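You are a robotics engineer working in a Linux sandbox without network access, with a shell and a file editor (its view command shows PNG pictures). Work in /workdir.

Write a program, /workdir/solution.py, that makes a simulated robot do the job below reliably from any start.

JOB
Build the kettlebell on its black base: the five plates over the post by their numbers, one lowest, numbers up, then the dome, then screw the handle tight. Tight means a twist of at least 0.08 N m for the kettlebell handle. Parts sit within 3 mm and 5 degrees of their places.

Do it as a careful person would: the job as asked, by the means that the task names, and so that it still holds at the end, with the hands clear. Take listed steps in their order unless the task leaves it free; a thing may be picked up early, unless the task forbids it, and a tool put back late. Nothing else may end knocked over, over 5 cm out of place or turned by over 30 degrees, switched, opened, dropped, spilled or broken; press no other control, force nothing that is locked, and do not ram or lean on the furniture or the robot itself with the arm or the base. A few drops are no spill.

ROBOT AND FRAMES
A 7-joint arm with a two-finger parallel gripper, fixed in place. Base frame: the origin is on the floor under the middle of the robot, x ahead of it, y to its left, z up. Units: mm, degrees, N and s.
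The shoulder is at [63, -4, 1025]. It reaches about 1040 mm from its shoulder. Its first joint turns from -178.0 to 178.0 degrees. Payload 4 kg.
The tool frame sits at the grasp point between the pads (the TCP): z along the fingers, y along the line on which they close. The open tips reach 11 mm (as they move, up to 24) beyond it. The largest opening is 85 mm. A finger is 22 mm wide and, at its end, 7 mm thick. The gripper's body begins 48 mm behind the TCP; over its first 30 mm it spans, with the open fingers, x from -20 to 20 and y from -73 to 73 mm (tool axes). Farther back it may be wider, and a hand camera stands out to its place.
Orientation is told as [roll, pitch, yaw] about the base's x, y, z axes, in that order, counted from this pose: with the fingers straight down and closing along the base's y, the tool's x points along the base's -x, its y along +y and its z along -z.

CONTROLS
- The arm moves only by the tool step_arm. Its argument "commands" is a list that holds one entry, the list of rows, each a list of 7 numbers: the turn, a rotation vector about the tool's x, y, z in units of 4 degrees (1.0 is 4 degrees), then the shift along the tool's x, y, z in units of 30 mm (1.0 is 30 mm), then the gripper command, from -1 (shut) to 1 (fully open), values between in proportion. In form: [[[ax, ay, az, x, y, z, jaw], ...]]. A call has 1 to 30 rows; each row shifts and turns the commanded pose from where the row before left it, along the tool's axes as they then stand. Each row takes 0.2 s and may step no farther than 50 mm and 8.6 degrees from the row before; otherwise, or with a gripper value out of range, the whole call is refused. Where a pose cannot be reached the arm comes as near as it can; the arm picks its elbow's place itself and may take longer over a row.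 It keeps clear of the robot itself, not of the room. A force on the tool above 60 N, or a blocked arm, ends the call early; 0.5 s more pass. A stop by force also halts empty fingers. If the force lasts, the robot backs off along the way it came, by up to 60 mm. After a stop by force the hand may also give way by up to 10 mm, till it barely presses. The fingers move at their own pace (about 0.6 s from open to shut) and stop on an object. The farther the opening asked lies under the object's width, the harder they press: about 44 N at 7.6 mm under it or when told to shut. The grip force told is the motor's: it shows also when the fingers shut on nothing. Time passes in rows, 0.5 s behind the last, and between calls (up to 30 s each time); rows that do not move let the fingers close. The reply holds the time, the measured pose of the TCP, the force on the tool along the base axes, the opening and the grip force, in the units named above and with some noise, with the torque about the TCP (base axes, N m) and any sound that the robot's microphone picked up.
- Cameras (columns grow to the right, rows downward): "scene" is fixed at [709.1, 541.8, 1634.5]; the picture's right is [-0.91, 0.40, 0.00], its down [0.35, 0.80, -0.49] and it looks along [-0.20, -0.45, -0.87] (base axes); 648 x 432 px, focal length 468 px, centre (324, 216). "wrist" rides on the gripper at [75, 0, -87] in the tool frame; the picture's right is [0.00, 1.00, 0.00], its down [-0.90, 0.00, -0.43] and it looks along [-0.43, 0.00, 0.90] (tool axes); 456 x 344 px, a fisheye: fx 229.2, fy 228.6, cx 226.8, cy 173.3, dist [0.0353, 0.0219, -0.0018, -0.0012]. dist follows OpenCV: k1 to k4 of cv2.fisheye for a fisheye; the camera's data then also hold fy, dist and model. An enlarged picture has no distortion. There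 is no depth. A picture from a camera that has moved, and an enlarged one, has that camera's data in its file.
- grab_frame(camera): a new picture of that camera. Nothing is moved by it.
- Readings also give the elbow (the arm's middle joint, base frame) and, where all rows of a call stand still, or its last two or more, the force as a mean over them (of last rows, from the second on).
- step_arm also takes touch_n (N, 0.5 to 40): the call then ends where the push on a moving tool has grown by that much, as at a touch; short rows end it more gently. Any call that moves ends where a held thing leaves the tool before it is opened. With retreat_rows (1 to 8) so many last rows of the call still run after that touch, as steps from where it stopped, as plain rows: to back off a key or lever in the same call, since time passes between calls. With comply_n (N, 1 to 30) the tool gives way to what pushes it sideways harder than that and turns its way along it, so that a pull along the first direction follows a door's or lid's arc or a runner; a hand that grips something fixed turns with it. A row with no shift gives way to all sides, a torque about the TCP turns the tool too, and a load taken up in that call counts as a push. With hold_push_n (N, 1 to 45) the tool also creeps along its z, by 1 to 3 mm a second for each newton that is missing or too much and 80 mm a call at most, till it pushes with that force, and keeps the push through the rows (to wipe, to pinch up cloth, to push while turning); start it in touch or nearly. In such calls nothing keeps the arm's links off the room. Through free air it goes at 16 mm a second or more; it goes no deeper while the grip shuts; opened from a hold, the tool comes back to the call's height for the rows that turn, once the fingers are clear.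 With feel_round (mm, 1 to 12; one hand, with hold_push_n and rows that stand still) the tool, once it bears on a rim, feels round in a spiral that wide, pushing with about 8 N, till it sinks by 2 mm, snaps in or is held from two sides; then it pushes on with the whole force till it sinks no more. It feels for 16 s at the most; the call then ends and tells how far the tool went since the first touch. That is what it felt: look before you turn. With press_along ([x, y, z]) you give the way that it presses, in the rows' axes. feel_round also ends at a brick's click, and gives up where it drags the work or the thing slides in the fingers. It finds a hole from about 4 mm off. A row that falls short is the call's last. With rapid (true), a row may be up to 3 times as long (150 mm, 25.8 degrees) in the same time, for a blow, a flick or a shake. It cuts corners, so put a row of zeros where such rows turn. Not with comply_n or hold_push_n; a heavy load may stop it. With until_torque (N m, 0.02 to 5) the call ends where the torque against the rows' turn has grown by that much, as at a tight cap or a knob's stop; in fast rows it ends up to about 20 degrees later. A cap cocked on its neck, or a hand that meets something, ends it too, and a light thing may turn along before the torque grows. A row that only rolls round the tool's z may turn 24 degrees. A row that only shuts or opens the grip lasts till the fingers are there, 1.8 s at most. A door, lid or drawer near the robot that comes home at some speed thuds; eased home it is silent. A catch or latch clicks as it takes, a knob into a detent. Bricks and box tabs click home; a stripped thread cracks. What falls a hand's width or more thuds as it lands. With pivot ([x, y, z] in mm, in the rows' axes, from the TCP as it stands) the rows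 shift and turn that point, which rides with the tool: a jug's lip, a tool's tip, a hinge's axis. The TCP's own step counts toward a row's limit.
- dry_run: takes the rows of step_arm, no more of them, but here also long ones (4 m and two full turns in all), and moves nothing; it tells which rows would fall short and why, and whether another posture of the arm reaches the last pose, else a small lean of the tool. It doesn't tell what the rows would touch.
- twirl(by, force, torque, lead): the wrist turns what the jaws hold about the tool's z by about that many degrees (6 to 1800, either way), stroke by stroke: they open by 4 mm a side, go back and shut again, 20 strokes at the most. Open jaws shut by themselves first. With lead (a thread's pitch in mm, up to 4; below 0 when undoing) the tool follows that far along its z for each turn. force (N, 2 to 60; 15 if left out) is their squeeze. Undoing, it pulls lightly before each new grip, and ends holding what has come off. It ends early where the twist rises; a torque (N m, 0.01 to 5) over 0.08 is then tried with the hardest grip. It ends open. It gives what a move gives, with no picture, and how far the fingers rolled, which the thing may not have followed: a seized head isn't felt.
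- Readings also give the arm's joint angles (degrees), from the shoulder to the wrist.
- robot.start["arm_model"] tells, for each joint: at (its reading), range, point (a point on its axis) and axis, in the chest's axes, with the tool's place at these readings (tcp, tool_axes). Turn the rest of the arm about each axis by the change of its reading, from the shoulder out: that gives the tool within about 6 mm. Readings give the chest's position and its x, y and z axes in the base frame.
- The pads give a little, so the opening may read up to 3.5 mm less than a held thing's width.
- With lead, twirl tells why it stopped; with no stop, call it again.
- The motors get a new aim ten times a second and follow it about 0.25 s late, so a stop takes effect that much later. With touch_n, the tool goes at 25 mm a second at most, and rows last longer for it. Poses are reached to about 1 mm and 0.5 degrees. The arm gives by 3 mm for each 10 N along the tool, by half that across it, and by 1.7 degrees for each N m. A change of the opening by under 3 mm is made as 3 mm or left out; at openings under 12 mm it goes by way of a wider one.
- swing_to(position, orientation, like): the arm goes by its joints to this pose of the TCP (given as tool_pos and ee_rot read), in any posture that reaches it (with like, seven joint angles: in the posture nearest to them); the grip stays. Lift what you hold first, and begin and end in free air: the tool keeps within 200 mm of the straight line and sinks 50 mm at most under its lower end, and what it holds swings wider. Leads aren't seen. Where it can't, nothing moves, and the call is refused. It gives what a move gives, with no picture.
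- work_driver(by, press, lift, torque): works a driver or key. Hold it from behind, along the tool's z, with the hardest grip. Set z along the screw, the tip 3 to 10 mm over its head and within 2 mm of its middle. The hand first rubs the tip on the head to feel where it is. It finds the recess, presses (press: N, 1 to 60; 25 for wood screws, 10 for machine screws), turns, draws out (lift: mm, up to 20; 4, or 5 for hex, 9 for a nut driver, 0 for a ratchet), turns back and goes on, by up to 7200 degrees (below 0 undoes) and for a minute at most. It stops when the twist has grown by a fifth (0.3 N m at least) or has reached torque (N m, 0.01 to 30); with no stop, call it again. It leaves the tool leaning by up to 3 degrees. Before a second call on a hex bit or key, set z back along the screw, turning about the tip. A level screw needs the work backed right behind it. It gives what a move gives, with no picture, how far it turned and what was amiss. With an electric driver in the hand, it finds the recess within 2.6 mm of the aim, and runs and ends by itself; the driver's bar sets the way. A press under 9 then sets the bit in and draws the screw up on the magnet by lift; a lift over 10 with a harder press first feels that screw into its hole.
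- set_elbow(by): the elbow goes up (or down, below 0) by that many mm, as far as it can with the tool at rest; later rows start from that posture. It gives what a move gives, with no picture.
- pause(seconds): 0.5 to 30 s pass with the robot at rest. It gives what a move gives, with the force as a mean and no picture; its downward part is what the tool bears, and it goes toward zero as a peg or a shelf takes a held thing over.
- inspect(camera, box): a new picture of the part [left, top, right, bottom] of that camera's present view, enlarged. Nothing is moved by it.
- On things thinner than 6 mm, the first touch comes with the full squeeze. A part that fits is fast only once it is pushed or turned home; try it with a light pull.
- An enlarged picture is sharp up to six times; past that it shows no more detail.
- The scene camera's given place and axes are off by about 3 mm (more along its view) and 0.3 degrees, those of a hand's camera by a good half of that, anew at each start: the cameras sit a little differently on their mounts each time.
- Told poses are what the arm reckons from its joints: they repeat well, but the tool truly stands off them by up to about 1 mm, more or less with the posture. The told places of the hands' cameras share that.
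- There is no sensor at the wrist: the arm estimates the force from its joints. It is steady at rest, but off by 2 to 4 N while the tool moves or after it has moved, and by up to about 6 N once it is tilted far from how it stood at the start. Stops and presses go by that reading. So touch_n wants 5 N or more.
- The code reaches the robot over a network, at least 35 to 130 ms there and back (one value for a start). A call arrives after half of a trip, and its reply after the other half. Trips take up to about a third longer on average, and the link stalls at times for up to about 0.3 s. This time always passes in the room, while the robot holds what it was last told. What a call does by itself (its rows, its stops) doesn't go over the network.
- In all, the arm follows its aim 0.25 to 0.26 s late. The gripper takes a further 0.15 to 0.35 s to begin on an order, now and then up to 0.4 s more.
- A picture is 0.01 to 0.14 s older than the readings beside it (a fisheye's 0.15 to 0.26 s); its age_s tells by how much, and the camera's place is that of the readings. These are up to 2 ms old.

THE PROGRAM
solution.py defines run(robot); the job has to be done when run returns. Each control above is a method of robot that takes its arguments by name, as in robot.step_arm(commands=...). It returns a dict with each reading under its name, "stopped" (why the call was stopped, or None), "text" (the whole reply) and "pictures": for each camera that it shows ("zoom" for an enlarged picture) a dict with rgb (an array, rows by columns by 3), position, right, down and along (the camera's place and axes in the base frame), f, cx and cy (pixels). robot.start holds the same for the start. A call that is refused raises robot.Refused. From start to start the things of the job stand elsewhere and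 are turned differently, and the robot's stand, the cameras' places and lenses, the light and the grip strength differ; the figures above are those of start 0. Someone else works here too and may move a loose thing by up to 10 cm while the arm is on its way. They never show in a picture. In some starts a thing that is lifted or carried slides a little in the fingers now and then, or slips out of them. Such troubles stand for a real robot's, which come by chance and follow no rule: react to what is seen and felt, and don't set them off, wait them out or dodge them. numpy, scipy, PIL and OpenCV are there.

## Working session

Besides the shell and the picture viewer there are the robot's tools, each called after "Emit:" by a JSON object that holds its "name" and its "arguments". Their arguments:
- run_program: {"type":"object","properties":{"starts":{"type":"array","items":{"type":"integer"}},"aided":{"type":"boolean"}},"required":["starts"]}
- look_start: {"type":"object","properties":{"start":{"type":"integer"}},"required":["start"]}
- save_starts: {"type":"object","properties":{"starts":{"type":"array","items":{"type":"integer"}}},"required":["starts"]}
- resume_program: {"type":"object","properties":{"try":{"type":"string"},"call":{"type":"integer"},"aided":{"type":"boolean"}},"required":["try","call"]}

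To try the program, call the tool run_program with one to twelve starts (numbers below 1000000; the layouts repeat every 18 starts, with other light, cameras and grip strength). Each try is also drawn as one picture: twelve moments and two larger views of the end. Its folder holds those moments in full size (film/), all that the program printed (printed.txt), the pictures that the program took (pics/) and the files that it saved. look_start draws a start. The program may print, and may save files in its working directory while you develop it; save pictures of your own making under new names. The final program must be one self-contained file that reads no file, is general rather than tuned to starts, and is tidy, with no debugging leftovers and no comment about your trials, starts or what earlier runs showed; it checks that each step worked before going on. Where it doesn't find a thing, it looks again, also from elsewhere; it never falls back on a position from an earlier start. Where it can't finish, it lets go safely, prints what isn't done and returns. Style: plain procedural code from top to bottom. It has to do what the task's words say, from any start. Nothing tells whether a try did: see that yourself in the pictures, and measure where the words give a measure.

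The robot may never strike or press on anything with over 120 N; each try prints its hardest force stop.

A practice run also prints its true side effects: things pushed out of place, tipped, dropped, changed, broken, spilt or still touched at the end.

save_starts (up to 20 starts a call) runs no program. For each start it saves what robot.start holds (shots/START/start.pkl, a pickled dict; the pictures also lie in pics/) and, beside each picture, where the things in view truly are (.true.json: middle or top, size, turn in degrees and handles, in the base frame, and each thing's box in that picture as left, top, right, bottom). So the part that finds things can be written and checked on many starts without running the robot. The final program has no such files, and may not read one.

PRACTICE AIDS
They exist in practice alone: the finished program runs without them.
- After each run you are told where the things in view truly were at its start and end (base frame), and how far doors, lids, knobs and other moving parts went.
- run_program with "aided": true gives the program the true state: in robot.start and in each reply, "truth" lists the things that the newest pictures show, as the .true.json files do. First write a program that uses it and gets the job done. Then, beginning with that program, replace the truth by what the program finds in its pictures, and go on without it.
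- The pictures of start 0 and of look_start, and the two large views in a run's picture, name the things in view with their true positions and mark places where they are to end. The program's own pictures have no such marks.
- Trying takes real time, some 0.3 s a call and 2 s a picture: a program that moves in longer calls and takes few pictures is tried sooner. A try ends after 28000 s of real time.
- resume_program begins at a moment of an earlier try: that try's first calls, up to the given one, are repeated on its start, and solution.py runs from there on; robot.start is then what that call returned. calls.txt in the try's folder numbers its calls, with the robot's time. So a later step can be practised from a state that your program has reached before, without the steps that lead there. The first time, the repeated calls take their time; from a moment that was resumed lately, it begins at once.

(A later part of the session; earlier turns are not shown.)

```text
truly, at the end (base frame, mm): kettlebell base middle [736.0, 74.0, 816.0], turned 162.0 degrees; red weight plate middle [535.0, 18.0, 765.0], turned 0.0 degrees; orange weight plate middle [565.0, 286.0, 765.0], turned -90.0 degrees; yellow weight plate middle [577.0, -246.0, 765.0], turned -138.0 degrees; green weight plate middle [716.0, 271.0, 765.0], turned 115.0 degrees; blue weight plate middle [552.0, 157.0, 765.0], turned -177.0 degrees; kettlebell dome middle [666.0, -89.0, 773.0], turned -86.0 degrees; kettlebell handle middle [788.0, -190.0, 776.0], turned -19.0 degrees; sponge middle [840.0, -310.0, 776.0]; used paper cup middle [770.0, -480.0, 799.0], turned -70.0 degrees
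truly, parts that move: top left drawer unit drawer slides from 0 (shut) to 455 (open) mm: 0 at the start, 0 to 0 on the way, 0 at the end; dial turns from 0 (shut) to 355 (open) degrees: 0 at the start, 0 to 0 on the way, 0 at the end; second left drawer unit drawer slides from 0 (shut) to 455 (open) mm: 0 at the start, 0 to 0 on the way, 0 at the end
home [389.8, 60.1, 1138.9] [0.2, 25.6, 179.9] F [0.3, 0.6, -0.2] T [0.01, -0.16, -0.26] w 85.1 0.1 t 8.2 None [11.6, -14.9, -3.7, 107.2, 6.6, 63.1, -17.2]
mv [538.7 271.1 919.2] [537.2, 272.4, 919.3] [-0.3, 25.4, -150.5] F [-1.3, -1.1, 0.3] T [0.24, -0.3, -0.04] w 85.1 0.1 t 10.7 None [21.2, 26.0, -11.3, 105.4, 12.2, 24.0, -10.8]
mv [688.1 259.5 919.2] [687.6, 260.7, 919.2] [-0.6, 25.4, -157.7] F [0.0, -0.7, -0.5] T [0.18, -0.25, 0.09] w 85.1 0.2 t 12.2 None [16.6, 40.5, -10.0, 78.1, 10.2, 36.7, -7.2]
mv [523.2 147.8 919.2] [522.1, 149.1, 919.9] [-0.2, 25.8, -162.4] F [-0.3, 1.0, -1.4] T [-0.12, -0.4, -0.01] w 85.1 0.0 t 13.9 None [10.5, 18.7, -8.9, 117.4, 9.3, 18.4, -8.8]
mv [705.9  70.7 919.2] [705.4, 72.1, 918.4] [-0.5, 25.0, -173.6] F [0.7, -0.1, -0.7] T [0.23, -0.17, -0.13] w 85.1 0.0 t 15.6 None [2.0, 36.8, -6.6, 84.8, 6.4, 33.6, -4.5]
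mv [504.8  16.9 919.2] [503.5, 17.1, 919.1] [-0.2, 25.7, -177.5] F [0.9, -0.2, -0.2] T [0.15, -0.07, 0.04] w 85.1 0.0 t 17.4 None [-4.1, 14.2, -6.8, 124.3, 4.7, 15.9, -3.9]
mv [533.9  48.2 919.2] [533.3, 49.6, 919.5] [0.0, 25.3, 92.2] F [1.9, 0.1, 0.7] T [0.02, 0.12, -0.2] w 85.1 0.0 t 21.2 None [39.4, 36.5, 29.8, 89.4, 8.4, 63.5, -105.8]
mv [536.1 -12.2 919.2] [536.1, -10.9, 919.4] [-0.1, 25.6, -87.3] F [-0.6, 0.9, 1.7] T [-0.12, -0.24, 0.0] w 85.1 0.1 t 27.7 None [-38.7, 40.5, -37.2, 87.3, -2.3, 63.4, 101.5]
mv [636.1 -84.6 919.2] [636.3, -83.0, 918.3] [-0.3, 25.3, 171.8] F [-0.5, 1.3, -0.4] T [-0.17, -0.13, -0.21] w 85.1 0.1 t 31.9 None [-5.6, 28.9, 4.3, 99.6, -6.0, 26.4, 5.5]
mv [ 758.7 -182.4  919.2] [759.5, -180.8, 916.6] [-0.3, 25.2, 165.5] F [0.9, 1.2, -0.5] T [-0.17, -0.05, -0.04] w 85.1 0.1 t 33.6 None [-11.6, 45.6, 6.3, 67.4, -7.5, 42.1, 5.0]
mv [ 549.7 -233.   919.2] [550.2, -231.5, 917.7] [-0.3, 25.6, 154.8] F [0.8, 1.5, 0.1] T [-0.17, 0.14, -0.18] w 85.1 0.1 t 35.6 None [-21.0, 24.5, 6.5, 107.6, -9.1, 22.6, 8.8]

start 23: the program ran to its end; ended at 37 s after 25 calls; force stops 0; side effects: none; picture: runs/011_start23/film.png
truly, at the start (base frame, mm): kettlebell base middle [637.0, 139.0, 816.0], turned -91.0 degrees; red weight plate middle [481.0, 63.0, 765.0], turned 0.0 degrees; orange weight plate middle [536.0, 381.0, 765.0], turned -103.0 degrees; yellow weight plate middle [518.0, -148.0, 765.0], turned -105.0 degrees; green weight plate middle [688.0, 266.0, 765.0], turned 10.0 degrees; blue weight plate middle [502.0, 227.0, 765.0], turned 54.0 degrees; kettlebell dome middle [610.0, -2.0, 773.0], turned -90.0 degrees; kettlebell handle middle [674.0, -146.0, 776.0], turned 93.0 degrees
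truly, at the end (base frame, mm): kettlebell base middle [637.0, 139.0, 816.0], turned -91.0 degrees; red weight plate middle [481.0, 63.0, 765.0], turned 0.0 degrees; orange weight plate middle [536.0, 381.0, 765.0], turned -103.0 degrees; yellow weight plate middle [518.0, -148.0, 765.0], turned -105.0 degrees; green weight plate middle [688.0, 266.0, 765.0], turned 10.0 degrees; blue weight plate middle [502.0, 227.0, 765.0], turned 54.0 degrees; kettlebell dome middle [610.0, -2.0, 773.0], turned -90.0 degrees; kettlebell handle middle [674.0, -146.0, 776.0], turned 93.0 degrees; sponge middle [790.0, -210.0, 776.0]; used paper cup middle [720.0, -380.0, 799.0], turned -70.0 degrees
truly, parts that move: dial turns from 0 (shut) to 355 (open) degrees: 0 at the start, 0 to 0 on the way, 0 at the end
home [389.1, 60.1, 1139.0] [-0.2, 25.7, 179.7] F [-1.7, 1.2, -0.1] T [-0.28, -0.11, 0.14] w 85.1 0.0 t 7.1 None [12.3, -15.1, -2.9, 107.5, 6.5, 62.9, -17.3]
mv [512.4 362.1 919.2] [511.0, 361.4, 918.0] [-0.1, 25.4, -141.0] F [-1.7, 1.2, -0.6] T [-0.26, -0.06, 0.15] w 85.1 0.2 t 10.6 None [27.6, 29.6, -15.8, 99.9, 17.7, 26.9, -14.7]
mv [660.2 254.2 919.2] [659.0, 255.1, 918.6] [0.1, 25.1, -156.9] F [-1.6, 2.3, 0.2] T [-0.35, -0.09, 0.04] w 85.1 0.0 t 12.9 None [15.5, 37.5, -12.4, 84.4, 14.1, 34.2, -10.6]
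mv [475.1 213.2 919.2] [475.1, 212.5, 918.2] [0.2, 25.3, -152.5] F [-2.1, 1.5, -0.2] T [-0.14, -0.18, 0.01] w 85.1 0.0 t 15.4 None [16.0, 17.3, -13.5, 120.1, 14.2, 18.2, -13.1]
mv [607.6 131.9 919.2] [607.1, 132.4, 917.7] [0.2, 25.2, -166.3] F [-1.4, 1.5, -1.1] T [-0.2, -0.23, 0.04] w 85.1 0.1 t 17.6 None [6.6, 27.5, -9.8, 102.8, 11.5, 25.3, -9.9]
mv [451.1  58.5 919.2] [450.4, 58.8, 918.9] [0.2, 25.3, -171.3] F [-1.1, 1.5, 0.8] T [-0.15, -0.06, 0.01] w 85.1 0.0 t 19.4 None [-1.1, 8.9, -10.7, 131.6, 8.0, 14.5, -7.7]
mv [476.5  92.9 919.2] [475.9, 93.1, 918.6] [0.4, 25.7, 98.8] F [-1.1, 0.9, -0.9] T [-0.16, -0.21, 0.19] w 85.1 0.0 t 23.3 None [41.5, 30.2, 17.8, 98.5, 17.8, 61.8, -116.4]
mv [485.5  33.1 919.2] [486.1, 33.6, 918.6] [0.0, 25.5, -81.1] F [-0.7, 1.0, 0.0] T [-0.23, 0.12, 0.11] w 85.1 0.1 t 29.7 None [-41.7, 38.4, -46.6, 96.9, 2.1, 59.3, 98.7]
mv [579.8  -1.9 919.2] [580.3, -1.1, 918.8] [0.1, 25.2, -179.7] F [-1.3, 2.7, 0.1] T [-0.56, 0.06, 0.09] w 85.1 0.0 t 33.9 None [-1.8, 22.3, -1.8, 110.9, 1.5, 21.5, -0.8]
mv [ 644.6 -139.   919.2] [645.9, -138.5, 919.2] [0.1, 25.1, 167.0] F [-0.7, 2.1, 0.3] T [-0.33, -0.11, 0.06] w 85.1 0.1 t 35.3 None [-12.8, 31.0, 1.1, 95.3, -1.5, 28.6, 1.6]
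mv [ 489.2 -138.7  919.2] [490.0, -138.8, 919.8] [0.0, 25.3, 162.5] F [-1.1, 1.2, 0.3] T [-0.15, -0.06, 0.13] w 85.1 0.0 t 36.9 None [-17.2, 14.8, 1.3, 122.8, -2.4, 17.2, 3.0]

start 26: the program ran to its end; ended at 36 s after 25 calls; force stops 0; side effects: none; picture: runs/011_start26/film.png
truly, at the start (base frame, mm): kettlebell base middle [632.0, 142.0, 816.0], turned -88.0 degrees; red weight plate middle [502.0, -11.0, 765.0], turned -139.0 degrees; orange weight plate middle [484.0, 354.0, 765.0], turned -79.0 degrees; yellow weight plate middle [493.0, -189.0, 765.0], turned -173.0 degrees; green weight plate middle [655.0, 322.0, 765.0], turned 30.0 degrees; blue weight plate middle [485.0, 138.0, 765.0], turned -165.0 degrees; kettlebell dome middle [670.0, -6.0, 773.0], turned 28.0 degrees; kettlebell handle middle [667.0, -176.0, 776.0], turned 9.0 degrees
truly, at the end (base frame, mm): kettlebell base middle [632.0, 142.0, 816.0], turned -88.0 degrees; red weight plate middle [502.0, -11.0, 765.0], turned -139.0 degrees; orange weight plate middle [484.0, 354.0, 765.0], turned -79.0 degrees; yellow weight plate middle [493.0, -189.0, 765.0], turned -173.0 degrees; green weight plate middle [655.0, 322.0, 765.0], turned 30.0 degrees; blue weight plate middle [485.0, 138.0, 765.0], turned -165.0 degrees; kettlebell dome middle [670.0, -6.0, 773.0], turned 28.0 degrees; kettlebell handle middle [667.0, -176.0, 776.0], turned 9.0 degrees; sponge middle [790.0, -260.0, 776.0]; used paper cup middle [720.0, -430.0, 799.0], turned -70.0 degrees
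truly, parts that move: top left drawer unit drawer slides from 0 (shut) to 455 (open) mm: 0 at the start, 0 to 0 on the way, 0 at the end; dial turns from 0 (shut) to 355 (open) degrees: 0 at the start, 0 to 0 on the way, 0 at the end
home [389.3, 60.1, 1139.6] [0.3, 25.6, -179.9] F [-0.6, -1.3, -1.3] T [0.22, -0.24, 0.18] w 85.2 0.0 t 8.7 None [10.6, -15.0, -4.4, 107.2, 6.2, 63.2, -16.5]
mv [460.8 334.6 919.2] [460.4, 335.3, 919.6] [-0.1, 25.6, -140.0] F [-3.7, 0.5, -0.8] T [-0.05, -0.61, -0.15] w 85.2 0.0 t 11.4 None [27.7, 23.4, -16.0, 110.6, 17.7, 22.0, -16.0]
mv [628.4 307.6 919.2] [628.2, 308.0, 919.0] [-0.4, 25.2, -151.6] F [-2.0, 0.2, -0.8] T [-0.01, -0.51, -0.06] w 85.2 0.1 t 13.1 None [19.8, 37.0, -13.7, 85.5, 14.7, 33.7, -11.1]
mv [456.2 128.7 919.2] [455.8, 129.3, 919.5] [-0.3, 25.5, -162.0] F [-0.7, 1.7, -0.8] T [-0.25, -0.23, -0.2] w 85.2 0.2 t 15.2 None [5.9, 11.5, -13.5, 128.3, 10.1, 15.2, -9.7]
mv [602.7 134.7 919.2] [603.0, 135.1, 917.9] [-0.6, 25.4, -166.2] F [-2.1, 0.7, 0.8] T [0.04, -0.27, 0.0] w 85.2 0.1 t 16.7 None [6.0, 27.1, -10.4, 103.7, 10.6, 24.5, -9.0]
mv [471.8 -10.2 919.2] [471.5, -9.5, 918.7] [-0.6, 25.7, 178.5] F [-2.6, 0.3, -0.3] T [0.0, -0.42, -0.07] w 85.2 0.2 t 18.3 None [-10.1, 10.8, -9.2, 129.5, 4.6, 14.3, -4.0]
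mv [502.8  19.2 919.2] [502.8, 20.9, 918.4] [-0.2, 25.1, 88.3] F [-2.3, -2.1, -2.2] T [0.1, -0.17, 0.15] w 85.2 0.1 t 22.2 None [35.5, 32.4, 25.5, 95.9, 12.5, 61.3, -111.1]
mv [501.2 -41.2 919.2] [500.8, -40.4, 918.0] [0.1, 25.9, -91.2] F [-2.8, -1.4, -1.2] T [0.28, -0.46, -0.23] w 85.2 0.2 t 28.6 None [-46.4, 37.5, -39.0, 94.2, -3.2, 60.3, 103.1]
mv [639.8  -5.7 919.2] [640.0, -4.5, 918.1] [-0.4, 25.4, 179.5] F [-2.4, 0.8, -0.9] T [-0.14, -0.47, -0.04] w 85.2 0.0 t 32.4 None [0.8, 28.6, 2.4, 100.0, -4.1, 26.1, 3.9]
mv [ 638.  -167.6  919.2] [638.9, -166.8, 917.4] [-0.2, 25.3, 163.8] F [-0.4, 0.1, -0.3] T [0.01, -0.11, -0.04] w 85.2 0.2 t 34.3 None [-12.7, 31.1, 5.6, 95.5, -7.1, 28.3, 6.1]
mv [ 465.3 -176.9  919.2] [464.9, -175.8, 917.3] [0.0, 25.4, 156.6] F [0.2, 1.0, -1.6] T [-0.07, -0.01, -0.01] w 85.2 0.0 t 36.0 None [-18.0, 13.8, 6.9, 125.0, -7.6, 16.0, 7.7]

start 27: the program ran to its end; ended at 35 s after 25 calls; force stops 0; side effects: none; picture: runs/011_start27/film.png
truly, at the start (base frame, mm): kettlebell base middle [624.0, 80.0, 816.0], turned -79.0 degrees; red weight plate middle [553.0, -65.0, 765.0], turned -26.0 degrees; orange weight plate middle [528.0, 308.0, 765.0], turned 18.0 degrees; yellow weight plate middle [481.0, -251.0, 765.0], turned -173.0 degrees; green weight plate middle [692.0, 226.0, 765.0], turned -174.0 degrees; blue weight plate middle [490.0, 85.0, 765.0], turned -84.0 degrees; kettlebell dome middle [746.0, -119.0, 773.0], turned -4.0 degrees; kettlebell handle middle [641.0, -252.0, 776.0], turned -49.0 degrees
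truly, at the end (base frame, mm): kettlebell base middle [624.0, 80.0, 816.0], turned -79.0 degrees; red weight plate middle [553.0, -65.0, 765.0], turned -26.0 degrees; orange weight plate middle [528.0, 308.0, 765.0], turned 18.0 degrees; yellow weight plate middle [481.0, -251.0, 765.0], turned -173.0 degrees; green weight plate middle [692.0, 226.0, 765.0], turned -174.0 degrees; blue weight plate middle [490.0, 85.0, 765.0], turned -84.0 degrees; kettlebell dome middle [746.0, -119.0, 773.0], turned -4.0 degrees; kettlebell handle middle [641.0, -252.0, 776.0], turned -49.0 degrees; sponge middle [790.0, -310.0, 776.0]; used paper cup middle [720.0, -480.0, 799.0], turned -70.0 degrees
truly, parts that move: dial turns from 0 (shut) to 355 (open) degrees: 0 at the start, 0 to 0 on the way, 0 at the end; spray bottle trigger turns from 0 (shut) to 20 (open) degrees: -0 at the start, -0 to -0 on the way, -0 at the end
home [389.7, 60.0, 1139.4] [0.3, 25.2, -179.8] F [1.7, -1.4, -0.5] T [0.35, 0.3, 0.0] w 85.2 0.1 t 8.3 None [10.4, -14.7, -4.4, 106.9, 6.0, 63.5, -16.2]
mv [502.7 291.4 919.2] [504.2, 292.6, 920.8] [0.1, 25.7, -146.9] F [-0.6, -0.1, 1.5] T [0.06, -0.04, -0.01] w 85.2 0.1 t 10.9 None [23.8, 24.0, -12.9, 108.8, 15.5, 22.7, -14.4]
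mv [663.5 215.8 919.2] [665.6, 216.8, 920.9] [0.0, 25.6, -160.1] F [-0.5, 0.0, 0.2] T [0.18, -0.06, 0.0] w 85.2 0.0 t 12.5 None [12.9, 36.1, -10.8, 86.6, 12.0, 32.6, -9.0]
mv [460.3  79.1 919.2] [461.5, 80.3, 919.4] [-0.2, 26.1, -169.0] F [0.4, 1.3, 1.2] T [0.02, 0.2, -0.11] w 85.2 0.0 t 14.7 None [1.7, 10.4, -10.5, 130.1, 8.2, 13.7, -8.1]
mv [594.1  75.8 919.2] [595.5, 76.6, 919.3] [-0.4, 25.5, -172.2] F [1.7, -1.1, 1.6] T [0.22, 0.39, 0.14] w 85.2 0.0 t 16.2 None [1.9, 24.8, -8.1, 107.2, 8.4, 23.0, -7.6]
mv [523.  -61.  919.2] [523.9, -60.1, 919.1] [-0.5, 25.9, 172.2] F [0.7, -0.4, 1.6] T [0.2, 0.28, -0.01] w 85.2 0.0 t 17.6 None [-12.5, 16.7, -5.7, 120.7, 4.3, 16.8, -4.0]
mv [557.  -35.  919.2] [558.6, -33.4, 919.3] [-0.5, 25.3, 82.3] F [-0.1, -0.9, -0.9] T [0.17, -0.01, -0.08] w 85.2 0.0 t 21.5 None [30.8, 39.9, 34.6, 84.8, 4.0, 64.7, -101.5]
mv [549.  -95.  919.2] [550.7, -93.5, 918.3] [0.3, 25.8, -97.0] F [-0.8, -0.2, -1.1] T [0.28, 0.01, -0.06] w 85.2 0.0 t 28.0 None [-45.6, 42.4, -35.1, 83.0, -2.9, 64.8, 101.5]
mv [ 716.2 -113.8  919.2] [717.4, -113.0, 919.9] [-0.4, 25.8, 170.3] F [0.0, -1.1, 1.2] T [0.24, 0.14, -0.02] w 85.2 0.0 t 32.2 None [-7.4, 38.1, 4.7, 82.0, -6.4, 34.3, 5.3]
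mv [ 613.3 -240.   919.2] [614.1, -238.2, 918.3] [-0.5, 25.8, 156.4] F [1.6, 1.6, 0.7] T [-0.1, 0.38, -0.09] w 85.2 0.0 t 33.8 None [-19.2, 31.0, 6.7, 96.0, -9.0, 27.7, 7.6]
mv [ 455.  -235.5  919.2] [456.2, -234.1, 917.7] [-0.3, 25.8, 149.3] F [1.9, -0.5, -0.1] T [0.19, 0.31, -0.14] w 85.2 0.1 t 35.3 None [-24.7, 15.7, 7.7, 122.3, -9.7, 16.6, 9.6]

start 28: the program ran to its end; ended at 39 s after 25 calls; force stops 0; side effects: none; picture: runs/011_start28/film.png
truly, at the start (base frame, mm): kettlebell base middle [681.0, 183.0, 816.0], turned -153.0 degrees; red weight plate middle [511.0, 75.0, 765.0], turned -96.0 degrees; orange weight plate middle [528.0, 395.0, 765.0], turned 36.0 degrees; yellow weight plate middle [505.0, -154.0, 765.0], turned 139.0 degrees; green weight plate middle [694.0, 343.0, 765.0], turned -83.0 degrees; blue weight plate middle [484.0, 224.0, 765.0], turned -91.0 degrees; kettlebell dome middle [650.0, 27.0, 773.0], turned 157.0 degrees; kettlebell handle middle [742.0, -112.0, 813.0], turned 0.0 degrees
truly, at the end (base frame, mm): kettlebell base middle [681.0, 183.0, 816.0], turned -153.0 degrees; red weight plate middle [511.0, 75.0, 765.0], turned -96.0 degrees; orange weight plate middle [528.0, 395.0, 765.0], turned 36.0 degrees; yellow weight plate middle [505.0, -154.0, 765.0], turned 139.0 degrees; green weight plate middle [694.0, 343.0, 765.0], turned -83.0 degrees; blue weight plate middle [484.0, 224.0, 765.0], turned -91.0 degrees; kettlebell dome middle [650.0, 27.0, 773.0], turned 157.0 degrees; kettlebell handle middle [742.0, -112.0, 813.0], turned 0.0 degrees; sponge middle [790.0, -210.0, 776.0]; used paper cup middle [720.0, -380.0, 799.0], turned -70.0 degrees
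truly, parts that move: top left drawer unit drawer slides from 0 (shut) to 455 (open) mm: 0 at the start, 0 to 0 on the way, 0 at the end; dial turns from 0 (shut) to 355 (open) degrees: 0 at the start, 0 to 0 on the way, 0 at the end; second left drawer unit drawer slides from 0 (shut) to 455 (open) mm: 0 at the start, 0 to 0 on the way, 0 at the end
home [390.0, 60.3, 1139.7] [-0.1, 25.3, 179.8] F [-0.6, -2.1, -1.4] T [0.42, -0.15, 0.26] w 85.3 0.0 t 8.7 None [10.9, -14.7, -4.0, 106.9, 6.0, 63.5, -16.6]
mv [504.9 375.5 919.2] [505.1, 374.4, 919.8] [0.2, 25.8, -139.6] F [-0.9, -0.5, -0.1] T [0.07, -0.15, 0.02] w 85.3 0.1 t 12.4 None [28.5, 29.9, -16.8, 99.5, 19.9, 26.9, -16.7]
mv [667.4 328.6 919.2] [666.9, 329.2, 919.4] [0.1, 25.8, -151.4] F [1.2, 0.6, 0.3] T [-0.01, 0.18, 0.01] w 85.3 0.0 t 14.7 None [20.4, 42.2, -14.7, 75.8, 16.6, 38.0, -11.4]
mv [457.3 209.9 919.2] [457.1, 210.0, 919.0] [0.2, 25.8, -151.8] F [-1.8, -0.5, 0.8] T [0.13, -0.18, 0.13] w 85.3 0.1 t 16.7 None [15.5, 15.3, -14.8, 123.3, 15.6, 16.5, -14.7]
mv [652.  174.5 919.2] [652.4, 175.6, 919.3] [-0.2, 25.4, -163.4] F [-0.1, 0.3, 0.3] T [-0.32, 0.02, 0.26] w 85.3 0.0 t 18.3 None [8.5, 33.5, -11.8, 91.9, 12.8, 30.2, -10.0]
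mv [481.2  70.  919.2] [481.5, 70.6, 918.6] [0.0, 25.8, -170.4] F [-1.3, 0.9, 0.8] T [-0.15, -0.03, 0.26] w 85.3 0.0 t 20.3 None [-0.3, 12.6, -11.1, 127.1, 10.1, 14.9, -9.6]
mv [506.  104.8 919.2] [506.9, 104.9, 918.7] [-0.4, 25.6, 99.5] F [0.3, -1.3, 2.4] T [0.36, 0.06, 0.16] w 85.3 0.0 t 24.8 None [43.3, 33.6, 22.1, 93.1, 14.6, 62.4, -112.0]
mv [516.   45.2 919.2] [517.3, 44.6, 919.0] [0.2, 25.6, -80.1] F [-1.2, 1.0, 1.4] T [-0.25, 0.15, -0.01] w 85.3 0.0 t 31.2 None [-37.1, 41.2, -45.0, 90.7, 2.9, 61.7, 97.5]
mv [619.8  25.6 919.2] [621.2, 25.9, 919.0] [-0.1, 25.7, -177.1] F [1.5, -0.6, 0.0] T [0.04, 0.04, 0.16] w 85.3 0.0 t 35.4 None [1.4, 26.6, -1.3, 103.8, 0.5, 24.0, 0.2]
mv [ 712.2 -107.1  919.2] [714.2, -106.3, 919.5] [-0.2, 25.3, 171.1] F [-2.1, -1.2, 0.3] T [0.14, -0.31, 0.13] w 85.3 0.0 t 37.0 None [-8.9, 37.8, 1.2, 82.2, -2.3, 34.6, 2.4]
mv [ 476.4 -144.1  919.2] [477.1, -144.8, 918.9] [0.2, 25.8, 161.2] F [-0.6, -2.2, 0.2] T [0.14, 0.02, 0.22] w 85.3 0.1 t 38.9 None [-16.7, 13.6, 3.1, 125.1, -3.2, 15.6, 3.7]

start 29: the program ran to its end; ended at 39 s after 25 calls; force stops 0; side effects: none; picture: runs/011_start29/film.png
truly, at the start (base frame, mm): kettlebell base middle [616.0, 135.0, 816.0], turned -101.0 degrees; red weight plate middle [449.0, 54.0, 765.0], turned 32.0 degrees; orange weight plate middle [441.0, 325.0, 765.0], turned -97.0 degrees; yellow weight plate middle [465.0, -151.0, 765.0], turned -139.0 degrees; green weight plate middle [645.0, 322.0, 765.0], turned 5.0 degrees; blue weight plate middle [434.0, 196.0, 765.0], turned -92.0 degrees; kettlebell dome middle [635.0, -4.0, 773.0], turned -88.0 degrees; kettlebell handle middle [647.0, -133.0, 776.0], turned 2.0 degrees; kitchen timer middle [842.0, 182.0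, 1177.0], turned -90.0 degrees
truly, at the end (base frame, mm): kettlebell base middle [565.0, 164.0, 816.0], turned -104.0 degrees; red weight plate middle [449.0, 54.0, 765.0], turned 32.0 degrees; orange weight plate middle [441.0, 325.0, 765.0], turned -97.0 degrees; yellow weight plate middle [465.0, -151.0, 765.0], turned -139.0 degrees; green weight plate middle [645.0, 322.0, 765.0], turned 5.0 degrees; blue weight plate middle [434.0, 196.0, 765.0], turned -92.0 degrees; kettlebell dome middle [635.0, -4.0, 773.0], turned -88.0 degrees; kettlebell handle middle [647.0, -133.0, 776.0], turned 2.0 degrees; sponge middle [740.0, -260.0, 776.0]; used paper cup middle [670.0, -430.0, 799.0], turned -70.0 degrees; top left drawer unit drawer middle [589.0, 150.0, 648.0], slid to 0.0 (shut 0.0, open 455.0)
truly, parts that move: top left drawer unit drawer slides from 0 (shut) to 455 (open) mm: 0 at the start, 0 to 0 on the way, 0 at the end; second left drawer unit drawer slides from 0 (shut) to 455 (open) mm: 0 at the start, 0 to 0 on the way, 0 at the end; spray bottle trigger turns from 0 (shut) to 20 (open) degrees: -0 at the start, -0 to -0 on the way, -0 at the end
home [389.7, 60.2, 1139.7] [-0.2, 25.4, -180.0] F [-1.0, -2.1, 1.2] T [0.14, -0.24, 0.28] w 85.1 0.0 t 9.0 None [10.8, -14.9, -3.8, 107.0, 5.6, 63.2, -16.0]
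mv [418.  305.4 919.2] [418.6, 304.6, 917.4] [0.2, 25.2, -139.8] F [-3.3, -1.5, 0.6] T [0.08, -0.44, 0.1] w 85.1 0.0 t 11.9 None [28.3, 18.0, -15.0, 119.4, 17.1, 18.6, -16.5]
mv [618.5 307.4 919.2] [618.7, 307.2, 919.2] [0.0, 25.4, -151.3] F [-1.7, -1.3, 1.2] T [0.03, -0.4, -0.02] w 85.1 0.1 t 14.6 None [21.1, 35.8, -12.4, 87.7, 14.3, 32.3, -11.3]
mv [407.2 182.  919.2] [407.8, 180.6, 917.5] [0.1, 25.4, -152.3] F [-0.9, -0.3, -0.5] T [0.02, -0.23, 0.06] w 85.1 0.1 t 17.5 None [13.9, 9.0, -14.9, 132.2, 10.8, 13.9, -10.3]
mv [586.6 127.9 919.2] [587.1, 126.6, 918.5] [0.3, 25.4, -166.3] F [-1.3, -0.1, -0.1] T [0.02, -0.37, 0.18] w 85.1 0.0 t 19.2 None [7.4, 25.0, -8.2, 107.0, 10.0, 23.1, -8.9]
mv [419.   49.8 919.2] [419.2, 49.7, 918.7] [0.3, 26.0, -172.1] F [-1.1, -0.3, 1.0] T [-0.09, -0.1, 0.15] w 85.1 0.1 t 21.0 None [-0.2, 4.8, -8.8, 137.2, 6.1, 12.2, -6.2]
mv [444.8  84.  919.2] [445.8, 84.2, 918.4] [-0.3, 25.4, 97.6] F [-0.7, -2.4, 1.0] T [0.07, -0.2, 0.07] w 85.1 0.0 t 25.0 None [44.5, 26.8, 20.0, 104.7, 17.8, 59.1, -118.7]
mv [453.2  24.  919.2] [454.4, 23.3, 919.0] [0.3, 25.3, -82.1] F [-1.4, 1.1, 1.0] T [-0.26, 0.03, 0.07] w 85.1 0.0 t 31.5 None [-40.6, 31.6, -37.7, 103.3, -7.0, 57.1, 108.2]
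mv [604.8  -3.8 919.2] [605.8, -4.0, 918.9] [-0.1, 25.7, 179.5] F [-1.3, -1.0, 1.6] T [-0.02, -0.26, 0.24] w 85.1 0.1 t 35.9 None [2.8, 24.8, 4.7, 106.9, -5.8, 22.8, 5.4]
mv [ 617.5 -126.3  919.2] [618.0, -126.9, 919.0] [0.0, 25.4, 167.5] F [-1.2, -0.7, 1.5] T [-0.25, -0.15, 0.07] w 85.1 0.1 t 37.4 None [-8.5, 27.7, 6.6, 101.6, -8.4, 25.6, 8.0]
mv [ 436.7 -140.4  919.2] [437.6, -141.4, 918.8] [0.0, 26.1, 159.6] F [-0.4, -2.3, 2.0] T [0.26, -0.11, 0.19] w 85.1 0.0 t 39.1 None [-12.9, 9.1, 9.0, 131.6, -8.3, 13.4, 8.8]

start 31: the program ran to its end; ended at 37 s after 25 calls; force stops 0; side effects: none; picture: runs/011_start31/film.png
truly, at the start (base frame, mm): kettlebell base middle [686.0, 75.0, 816.0], turned -96.0 degrees; red weight plate middle [506.0, 3.0, 765.0], turned 95.0 degrees; orange weight plate middle [555.0, 299.0, 765.0], turned -85.0 degrees; yellow weight plate middle [534.0, -238.0, 765.0], turned -46.0 degrees; green weight plate middle [709.0, 256.0, 765.0], turned 80.0 degrees; blue weight plate middle [550.0, 156.0, 765.0], turned 81.0 degrees; kettlebell dome middle [657.0, -41.0, 773.0], turned 1.0 degrees; kettlebell handle middle [710.0, -219.0, 776.0], turned 47.0 degrees
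truly, at the end (base frame, mm): kettlebell base middle [686.0, 75.0, 816.0], turned -96.0 degrees; red weight plate middle [506.0, 3.0, 765.0], turned 95.0 degrees; orange weight plate middle [555.0, 299.0, 765.0], turned -85.0 degrees; yellow weight plate middle [534.0, -238.0, 765.0], turned -46.0 degrees; green weight plate middle [709.0, 256.0, 765.0], turned 80.0 degrees; blue weight plate middle [550.0, 156.0, 765.0], turned 81.0 degrees; kettlebell dome middle [657.0, -41.0, 773.0], turned 1.0 degrees; kettlebell handle middle [710.0, -219.0, 776.0], turned 47.0 degrees; sponge middle [840.0, -310.0, 776.0]; used paper cup middle [770.0, -480.0, 799.0], turned -70.0 degrees
truly, parts that move: top left drawer unit drawer slides from 0 (shut) to 455 (open) mm: 0 at the start, 0 to 0 on the way, 0 at the end; dial turns from 0 (shut) to 355 (open) degrees: 0 at the start, 0 to 0 on the way, 0 at the end; second left drawer unit drawer slides from 0 (shut) to 455 (open) mm: 0 at the start, 0 to 0 on the way, 0 at the end
home [389.5, 59.8, 1139.0] [0.0, 25.3, 180.0] F [0.3, -0.9, 2.1] T [0.06, 0.39, -0.21] w 85.3 0.1 t 8.5 None [9.5, -14.8, -4.9, 107.1, 5.5, 63.2, -15.9]
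mv [529.1 283.4 919.2] [530.3, 283.8, 919.2] [0.2, 25.5, -148.9] F [-0.6, -2.2, 1.2] T [0.13, -0.01, 0.05] w 85.3 0.1 t 11.5 None [21.5, 26.1, -13.2, 105.5, 15.8, 24.2, -14.1]
mv [680.9 244.9 919.2] [682.7, 245.1, 920.4] [0.1, 25.5, -158.5] F [-1.3, -3.2, 0.5] T [0.2, -0.15, 0.01] w 85.3 0.0 t 13.2 None [14.8, 39.2, -11.5, 80.6, 13.1, 35.7, -9.6]
mv [521.2 146.8 919.2] [522.4, 147.1, 920.5] [0.0, 25.7, -162.2] F [-1.5, -2.2, 1.5] T [0.29, -0.09, 0.13] w 85.3 0.1 t 15.1 None [8.5, 18.8, -11.2, 117.2, 11.8, 18.9, -10.8]
mv [656.   71.4 919.2] [657.2, 71.3, 919.9] [-0.2, 25.5, -173.2] F [1.5, -2.4, 3.3] T [0.15, 0.46, 0.05] w 85.3 0.0 t 16.6 None [0.8, 31.3, -8.5, 95.4, 9.2, 28.3, -7.5]
mv [475.8   2.8 919.2] [476.0, 3.8, 920.0] [-0.1, 25.8, -179.7] F [0.1, -0.8, 1.8] T [0.08, 0.11, 0.0] w 85.3 0.1 t 18.4 None [-6.7, 11.0, -8.0, 128.7, 6.6, 14.7, -6.5]
mv [505.8  33.2 919.2] [507.2, 33.8, 919.3] [-0.4, 25.7, 90.1] F [-0.3, -0.3, -0.2] T [-0.01, 0.01, -0.15] w 85.3 0.1 t 22.3 None [38.2, 33.2, 27.1, 94.9, 12.0, 61.5, -110.3]
mv [506.2 -27.2 919.2] [507.6, -26.5, 919.7] [0.3, 25.6, -89.2] F [1.0, -1.7, 1.3] T [0.05, 0.31, -0.02] w 85.3 0.1 t 28.8 None [-43.4, 37.5, -37.8, 93.2, -3.7, 60.7, 103.5]
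mv [626.8 -38.9 919.2] [627.6, -37.7, 920.3] [-0.3, 25.7, 175.9] F [0.6, -2.0, 2.1] T [0.37, 0.37, -0.1] w 85.3 0.1 t 32.9 None [-1.4, 27.1, 3.8, 102.4, -5.2, 24.9, 4.6]
mv [ 681.3 -209.3  919.2] [683.1, -208.5, 920.0] [-0.3, 25.4, 161.7] F [1.1, -1.9, 1.3] T [0.17, 0.31, -0.13] w 85.3 0.0 t 34.6 None [-15.1, 37.1, 6.4, 83.8, -8.3, 34.1, 7.0]
mv [ 507.  -224.4  919.2] [508.3, -223.9, 919.7] [-0.2, 25.6, 153.4] F [-1.3, -0.9, -0.3] T [0.22, -0.26, -0.02] w 85.3 0.1 t 36.5 None [-21.0, 19.9, 7.5, 114.9, -9.1, 19.9, 8.8]

start 32: the program ran to its end; ended at 38 s after 25 calls; force stops 0; side effects: none; picture: runs/011_start32/film.png
truly, at the start (base frame, mm): kettlebell base middle [730.0, 87.0, 816.0], turned 121.0 degrees; red weight plate middle [546.0, -64.0, 765.0], turned -104.0 degrees; orange weight plate middle [532.0, 307.0, 765.0], turned -97.0 degrees; yellow weight plate middle [565.0, -252.0, 765.0], turned -17.0 degrees; green weight plate middle [696.0, 255.0, 765.0], turned 21.0 degrees; blue weight plate middle [542.0, 96.0, 765.0], turned -84.0 degrees; kettlebell dome middle [719.0, -59.0, 773.0], turned -10.0 degrees; kettlebell handle middle [726.0, -170.0, 776.0], turned -160.0 degrees
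truly, at the end (base frame, mm): kettlebell base middle [730.0, 87.0, 816.0], turned 121.0 degrees; red weight plate middle [546.0, -64.0, 765.0], turned -104.0 degrees; orange weight plate middle [532.0, 307.0, 765.0], turned -97.0 degrees; yellow weight plate middle [565.0, -252.0, 765.0], turned -17.0 degrees; green weight plate middle [696.0, 255.0, 765.0], turned 21.0 degrees; blue weight plate middle [542.0, 96.0, 765.0], turned -84.0 degrees; kettlebell dome middle [719.0, -59.0, 773.0], turned -10.0 degrees; kettlebell handle middle [726.0, -170.0, 776.0], turned -160.0 degrees; sponge middle [840.0, -310.0, 776.0]; used paper cup middle [770.0, -480.0, 799.0], turned -70.0 degrees
truly, parts that move: top left drawer unit drawer slides from 0 (shut) to 455 (open) mm: 0 at the start, 0 to 0 on the way, 0 at the end; second left drawer unit drawer slides from 0 (shut) to 455 (open) mm: 0 at the start, 0 to 0 on the way, 0 at the end
home [389.8, 60.2, 1139.6] [-0.1, 25.5, -179.9] F [-0.7, 0.3, -0.8] T [0.05, -0.32, -0.08] w 85.3 0.0 t 9.0 None [10.3, -15.0, -4.1, 107.2, 5.6, 63.1, -15.8]
mv [506.7 290.5 919.2] [507.2, 289.6, 918.0] [-0.1, 25.3, -147.3] F [1.2, -0.1, 0.3] T [-0.02, 0.13, -0.09] w 85.3 0.0 t 11.9 None [22.8, 24.5, -13.5, 108.5, 15.6, 22.9, -14.3]
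mv [667.9 243.7 919.2] [668.4, 241.8, 918.1] [0.3, 25.2, -158.4] F [-0.8, -0.6, 1.6] T [0.15, 0.01, -0.08] w 85.3 0.0 t 13.7 None [15.2, 37.8, -11.0, 83.7, 13.0, 34.4, -10.0]
mv [512.3  90.1 919.2] [512.1, 89.3, 918.8] [0.3, 25.6, -168.6] F [-0.7, 1.4, 1.3] T [-0.01, -0.01, -0.05] w 85.3 0.0 t 15.8 None [3.5, 16.3, -9.4, 121.4, 10.5, 17.2, -9.8]
mv [700.   83.1 919.2] [700.7, 81.8, 918.2] [0.3, 25.5, -172.5] F [-0.8, 0.0, 0.7] T [-0.11, -0.05, -0.2] w 85.3 0.0 t 17.7 None [2.5, 36.4, -7.7, 86.1, 9.3, 32.5, -7.1]
mv [516.  -60.1 919.2] [515.4, -60.8, 919.2] [0.0, 25.9, 172.5] F [0.3, 0.2, -0.7] T [0.07, -0.02, -0.11] w 85.3 0.0 t 19.6 None [-12.5, 15.8, -5.6, 122.0, 5.4, 16.5, -4.8]
mv [549.9 -34.  919.2] [550.2, -34.3, 918.6] [0.1, 25.8, 82.4] F [-0.4, -1.2, -0.6] T [0.03, 0.06, -0.11] w 85.3 0.0 t 23.5 None [30.6, 39.2, 33.5, 86.1, 5.4, 64.7, -102.7]
mv [542.1 -94.  919.2] [542.5, -94.7, 919.2] [0.1, 25.5, -97.3] F [0.5, 1.1, 0.8] T [-0.09, 0.07, -0.09] w 85.3 0.1 t 30.2 None [-46.5, 41.6, -35.6, 84.3, -2.6, 64.5, 101.3]
mv [688.9 -56.3 919.2] [689.2, -57.7, 918.8] [0.0, 25.6, 174.7] F [0.1, -0.4, 0.0] T [0.11, 0.02, 0.01] w 85.3 0.1 t 34.1 None [-2.7, 34.2, 4.2, 89.6, -4.8, 30.8, 3.9]
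mv [ 696.7 -162.5  919.2] [696.8, -163.9, 919.1] [0.0, 25.4, 166.0] F [0.1, -0.6, 0.6] T [0.08, -0.02, -0.06] w 85.3 0.1 t 35.5 None [-11.4, 37.2, 5.5, 83.6, -6.7, 34.1, 5.8]
mv [ 537.9 -238.5  919.2] [537.8, -239.2, 919.0] [-0.1, 25.9, 153.6] F [0.5, 0.6, -1.8] T [0.01, 0.01, 0.0] w 85.3 0.3 t 37.3 None [-21.9, 23.5, 6.8, 109.3, -8.9, 21.7, 8.6]

start 35: the program ran to its end; ended at 38 s after 25 calls; force stops 0; side effects: none; picture: runs/011_start35/film.png
truly, at the start (base frame, mm): kettlebell base middle [714.0, 180.0, 816.0], turned -84.0 degrees; red weight plate middle [544.0, 78.0, 765.0], turned -123.0 degrees; orange weight plate middle [565.0, 409.0, 765.0], turned 72.0 degrees; yellow weight plate middle [529.0, -140.0, 765.0], turned -93.0 degrees; green weight plate middle [729.0, 348.0, 765.0], turned -99.0 degrees; blue weight plate middle [552.0, 252.0, 765.0], turned -77.0 degrees; kettlebell dome middle [718.0, 46.0, 773.0], turned -113.0 degrees; kettlebell handle middle [689.0, -129.0, 776.0], turned 117.0 degrees
truly, at the end (base frame, mm): kettlebell base middle [714.0, 180.0, 816.0], turned -84.0 degrees; red weight plate middle [544.0, 78.0, 765.0], turned -123.0 degrees; orange weight plate middle [565.0, 409.0, 765.0], turned 72.0 degrees; yellow weight plate middle [529.0, -140.0, 765.0], turned -93.0 degrees; green weight plate middle [729.0, 348.0, 765.0], turned -99.0 degrees; blue weight plate middle [552.0, 252.0, 765.0], turned -77.0 degrees; kettlebell dome middle [718.0, 46.0, 773.0], turned -113.0 degrees; kettlebell handle middle [689.0, -129.0, 776.0], turned 117.0 degrees; sponge middle [840.0, -210.0, 776.0]; used paper cup middle [770.0, -380.0, 799.0], turned -70.0 degrees
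truly, parts that move: top left drawer unit drawer slides from 0 (shut) to 455 (open) mm: 0 at the start, 0 to 0 on the way, 0 at the end; dial turns from 0 (shut) to 355 (open) degrees: 0 at the start, 0 to 0 on the way, 0 at the end; second left drawer unit drawer slides from 0 (shut) to 455 (open) mm: 0 at the start, 0 to 0 on the way, 0 at the end
home [389.5, 59.8, 1139.4] [0.3, 25.5, -179.9] F [2.5, 0.9, 0.9] T [-0.31, 0.52, -0.15] w 85.1 0.1 t 8.2 None [10.1, -14.9, -4.7, 107.1, 6.0, 63.2, -16.4]
mv [541.5 390.  919.2] [542.3, 390.7, 921.1] [-0.3, 25.6, -141.3] F [2.1, 0.1, 1.3] T [-0.16, 0.36, 0.04] w 85.1 0.1 t 12.0 None [27.5, 34.3, -17.7, 91.2, 19.7, 31.3, -15.9]
mv [702.2 334.  919.2] [702.8, 333.6, 921.0] [-0.3, 25.7, -152.7] F [2.8, -0.8, 0.4] T [-0.03, 0.6, 0.14] w 85.1 0.0 t 13.8 None [19.7, 46.6, -15.5, 66.7, 16.7, 42.8, -10.4]
mv [525.1 238.2 919.2] [525.5, 238.3, 920.7] [-0.2, 26.0, -152.8] F [2.1, 0.9, 1.5] T [-0.18, 0.57, 0.01] w 85.1 0.1 t 15.7 None [15.4, 23.2, -15.0, 110.7, 16.4, 21.5, -14.6]
mv [684.8 172.  919.2] [685.0, 173.9, 920.3] [-0.3, 25.5, -164.6] F [2.4, 0.6, 2.6] T [-0.15, 0.38, -0.17] w 85.1 0.2 t 18.1 None [7.8, 37.0, -12.4, 85.2, 13.4, 33.5, -10.2]
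mv [514.1  73.2 919.2] [514.0, 74.9, 919.9] [-0.4, 25.8, -171.1] F [1.2, 1.3, 2.1] T [-0.27, 0.27, -0.15] w 85.1 0.1 t 19.8 None [-0.4, 16.2, -11.5, 121.5, 11.2, 17.1, -11.0]
mv [539.2 107.9 919.2] [539.8, 108.8, 919.2] [-0.4, 25.3, 99.4] F [2.7, 1.2, -1.2] T [-0.5, 0.36, -0.31] w 85.1 0.1 t 24.4 None [41.7, 37.2, 23.5, 86.3, 12.0, 64.7, -108.2]
mv [548.8  48.1 919.2] [549.4, 49.4, 919.1] [0.1, 25.8, -80.6] F [2.4, -1.7, 1.8] T [0.16, 0.46, 0.12] w 85.1 0.0 t 30.8 None [-33.7, 44.3, -43.7, 84.1, 3.6, 64.4, 96.0]
mv [687.8  43.9 919.2] [688.8, 44.6, 919.2] [-0.4, 25.4, -176.2] F [3.2, 0.0, 2.2] T [-0.27, 0.71, 0.05] w 85.1 0.0 t 34.9 None [3.1, 34.1, -1.1, 89.6, 0.4, 30.9, -0.2]
mv [ 659.4 -122.9  919.2] [660.2, -122.4, 917.9] [-0.4, 25.6, 168.4] F [3.5, 1.1, 1.1] T [-0.28, 0.67, -0.12] w 85.1 0.1 t 36.5 None [-10.9, 32.1, 1.5, 93.8, -2.8, 28.5, 2.6]
mv [ 500.  -131.4  919.2] [500.5, -130.6, 917.9] [-0.1, 25.6, 163.8] F [1.5, 0.0, 0.9] T [-0.14, 0.29, -0.12] w 85.1 0.0 t 38.1 None [-15.3, 15.7, 2.0, 122.0, -3.3, 16.7, 3.8]
```

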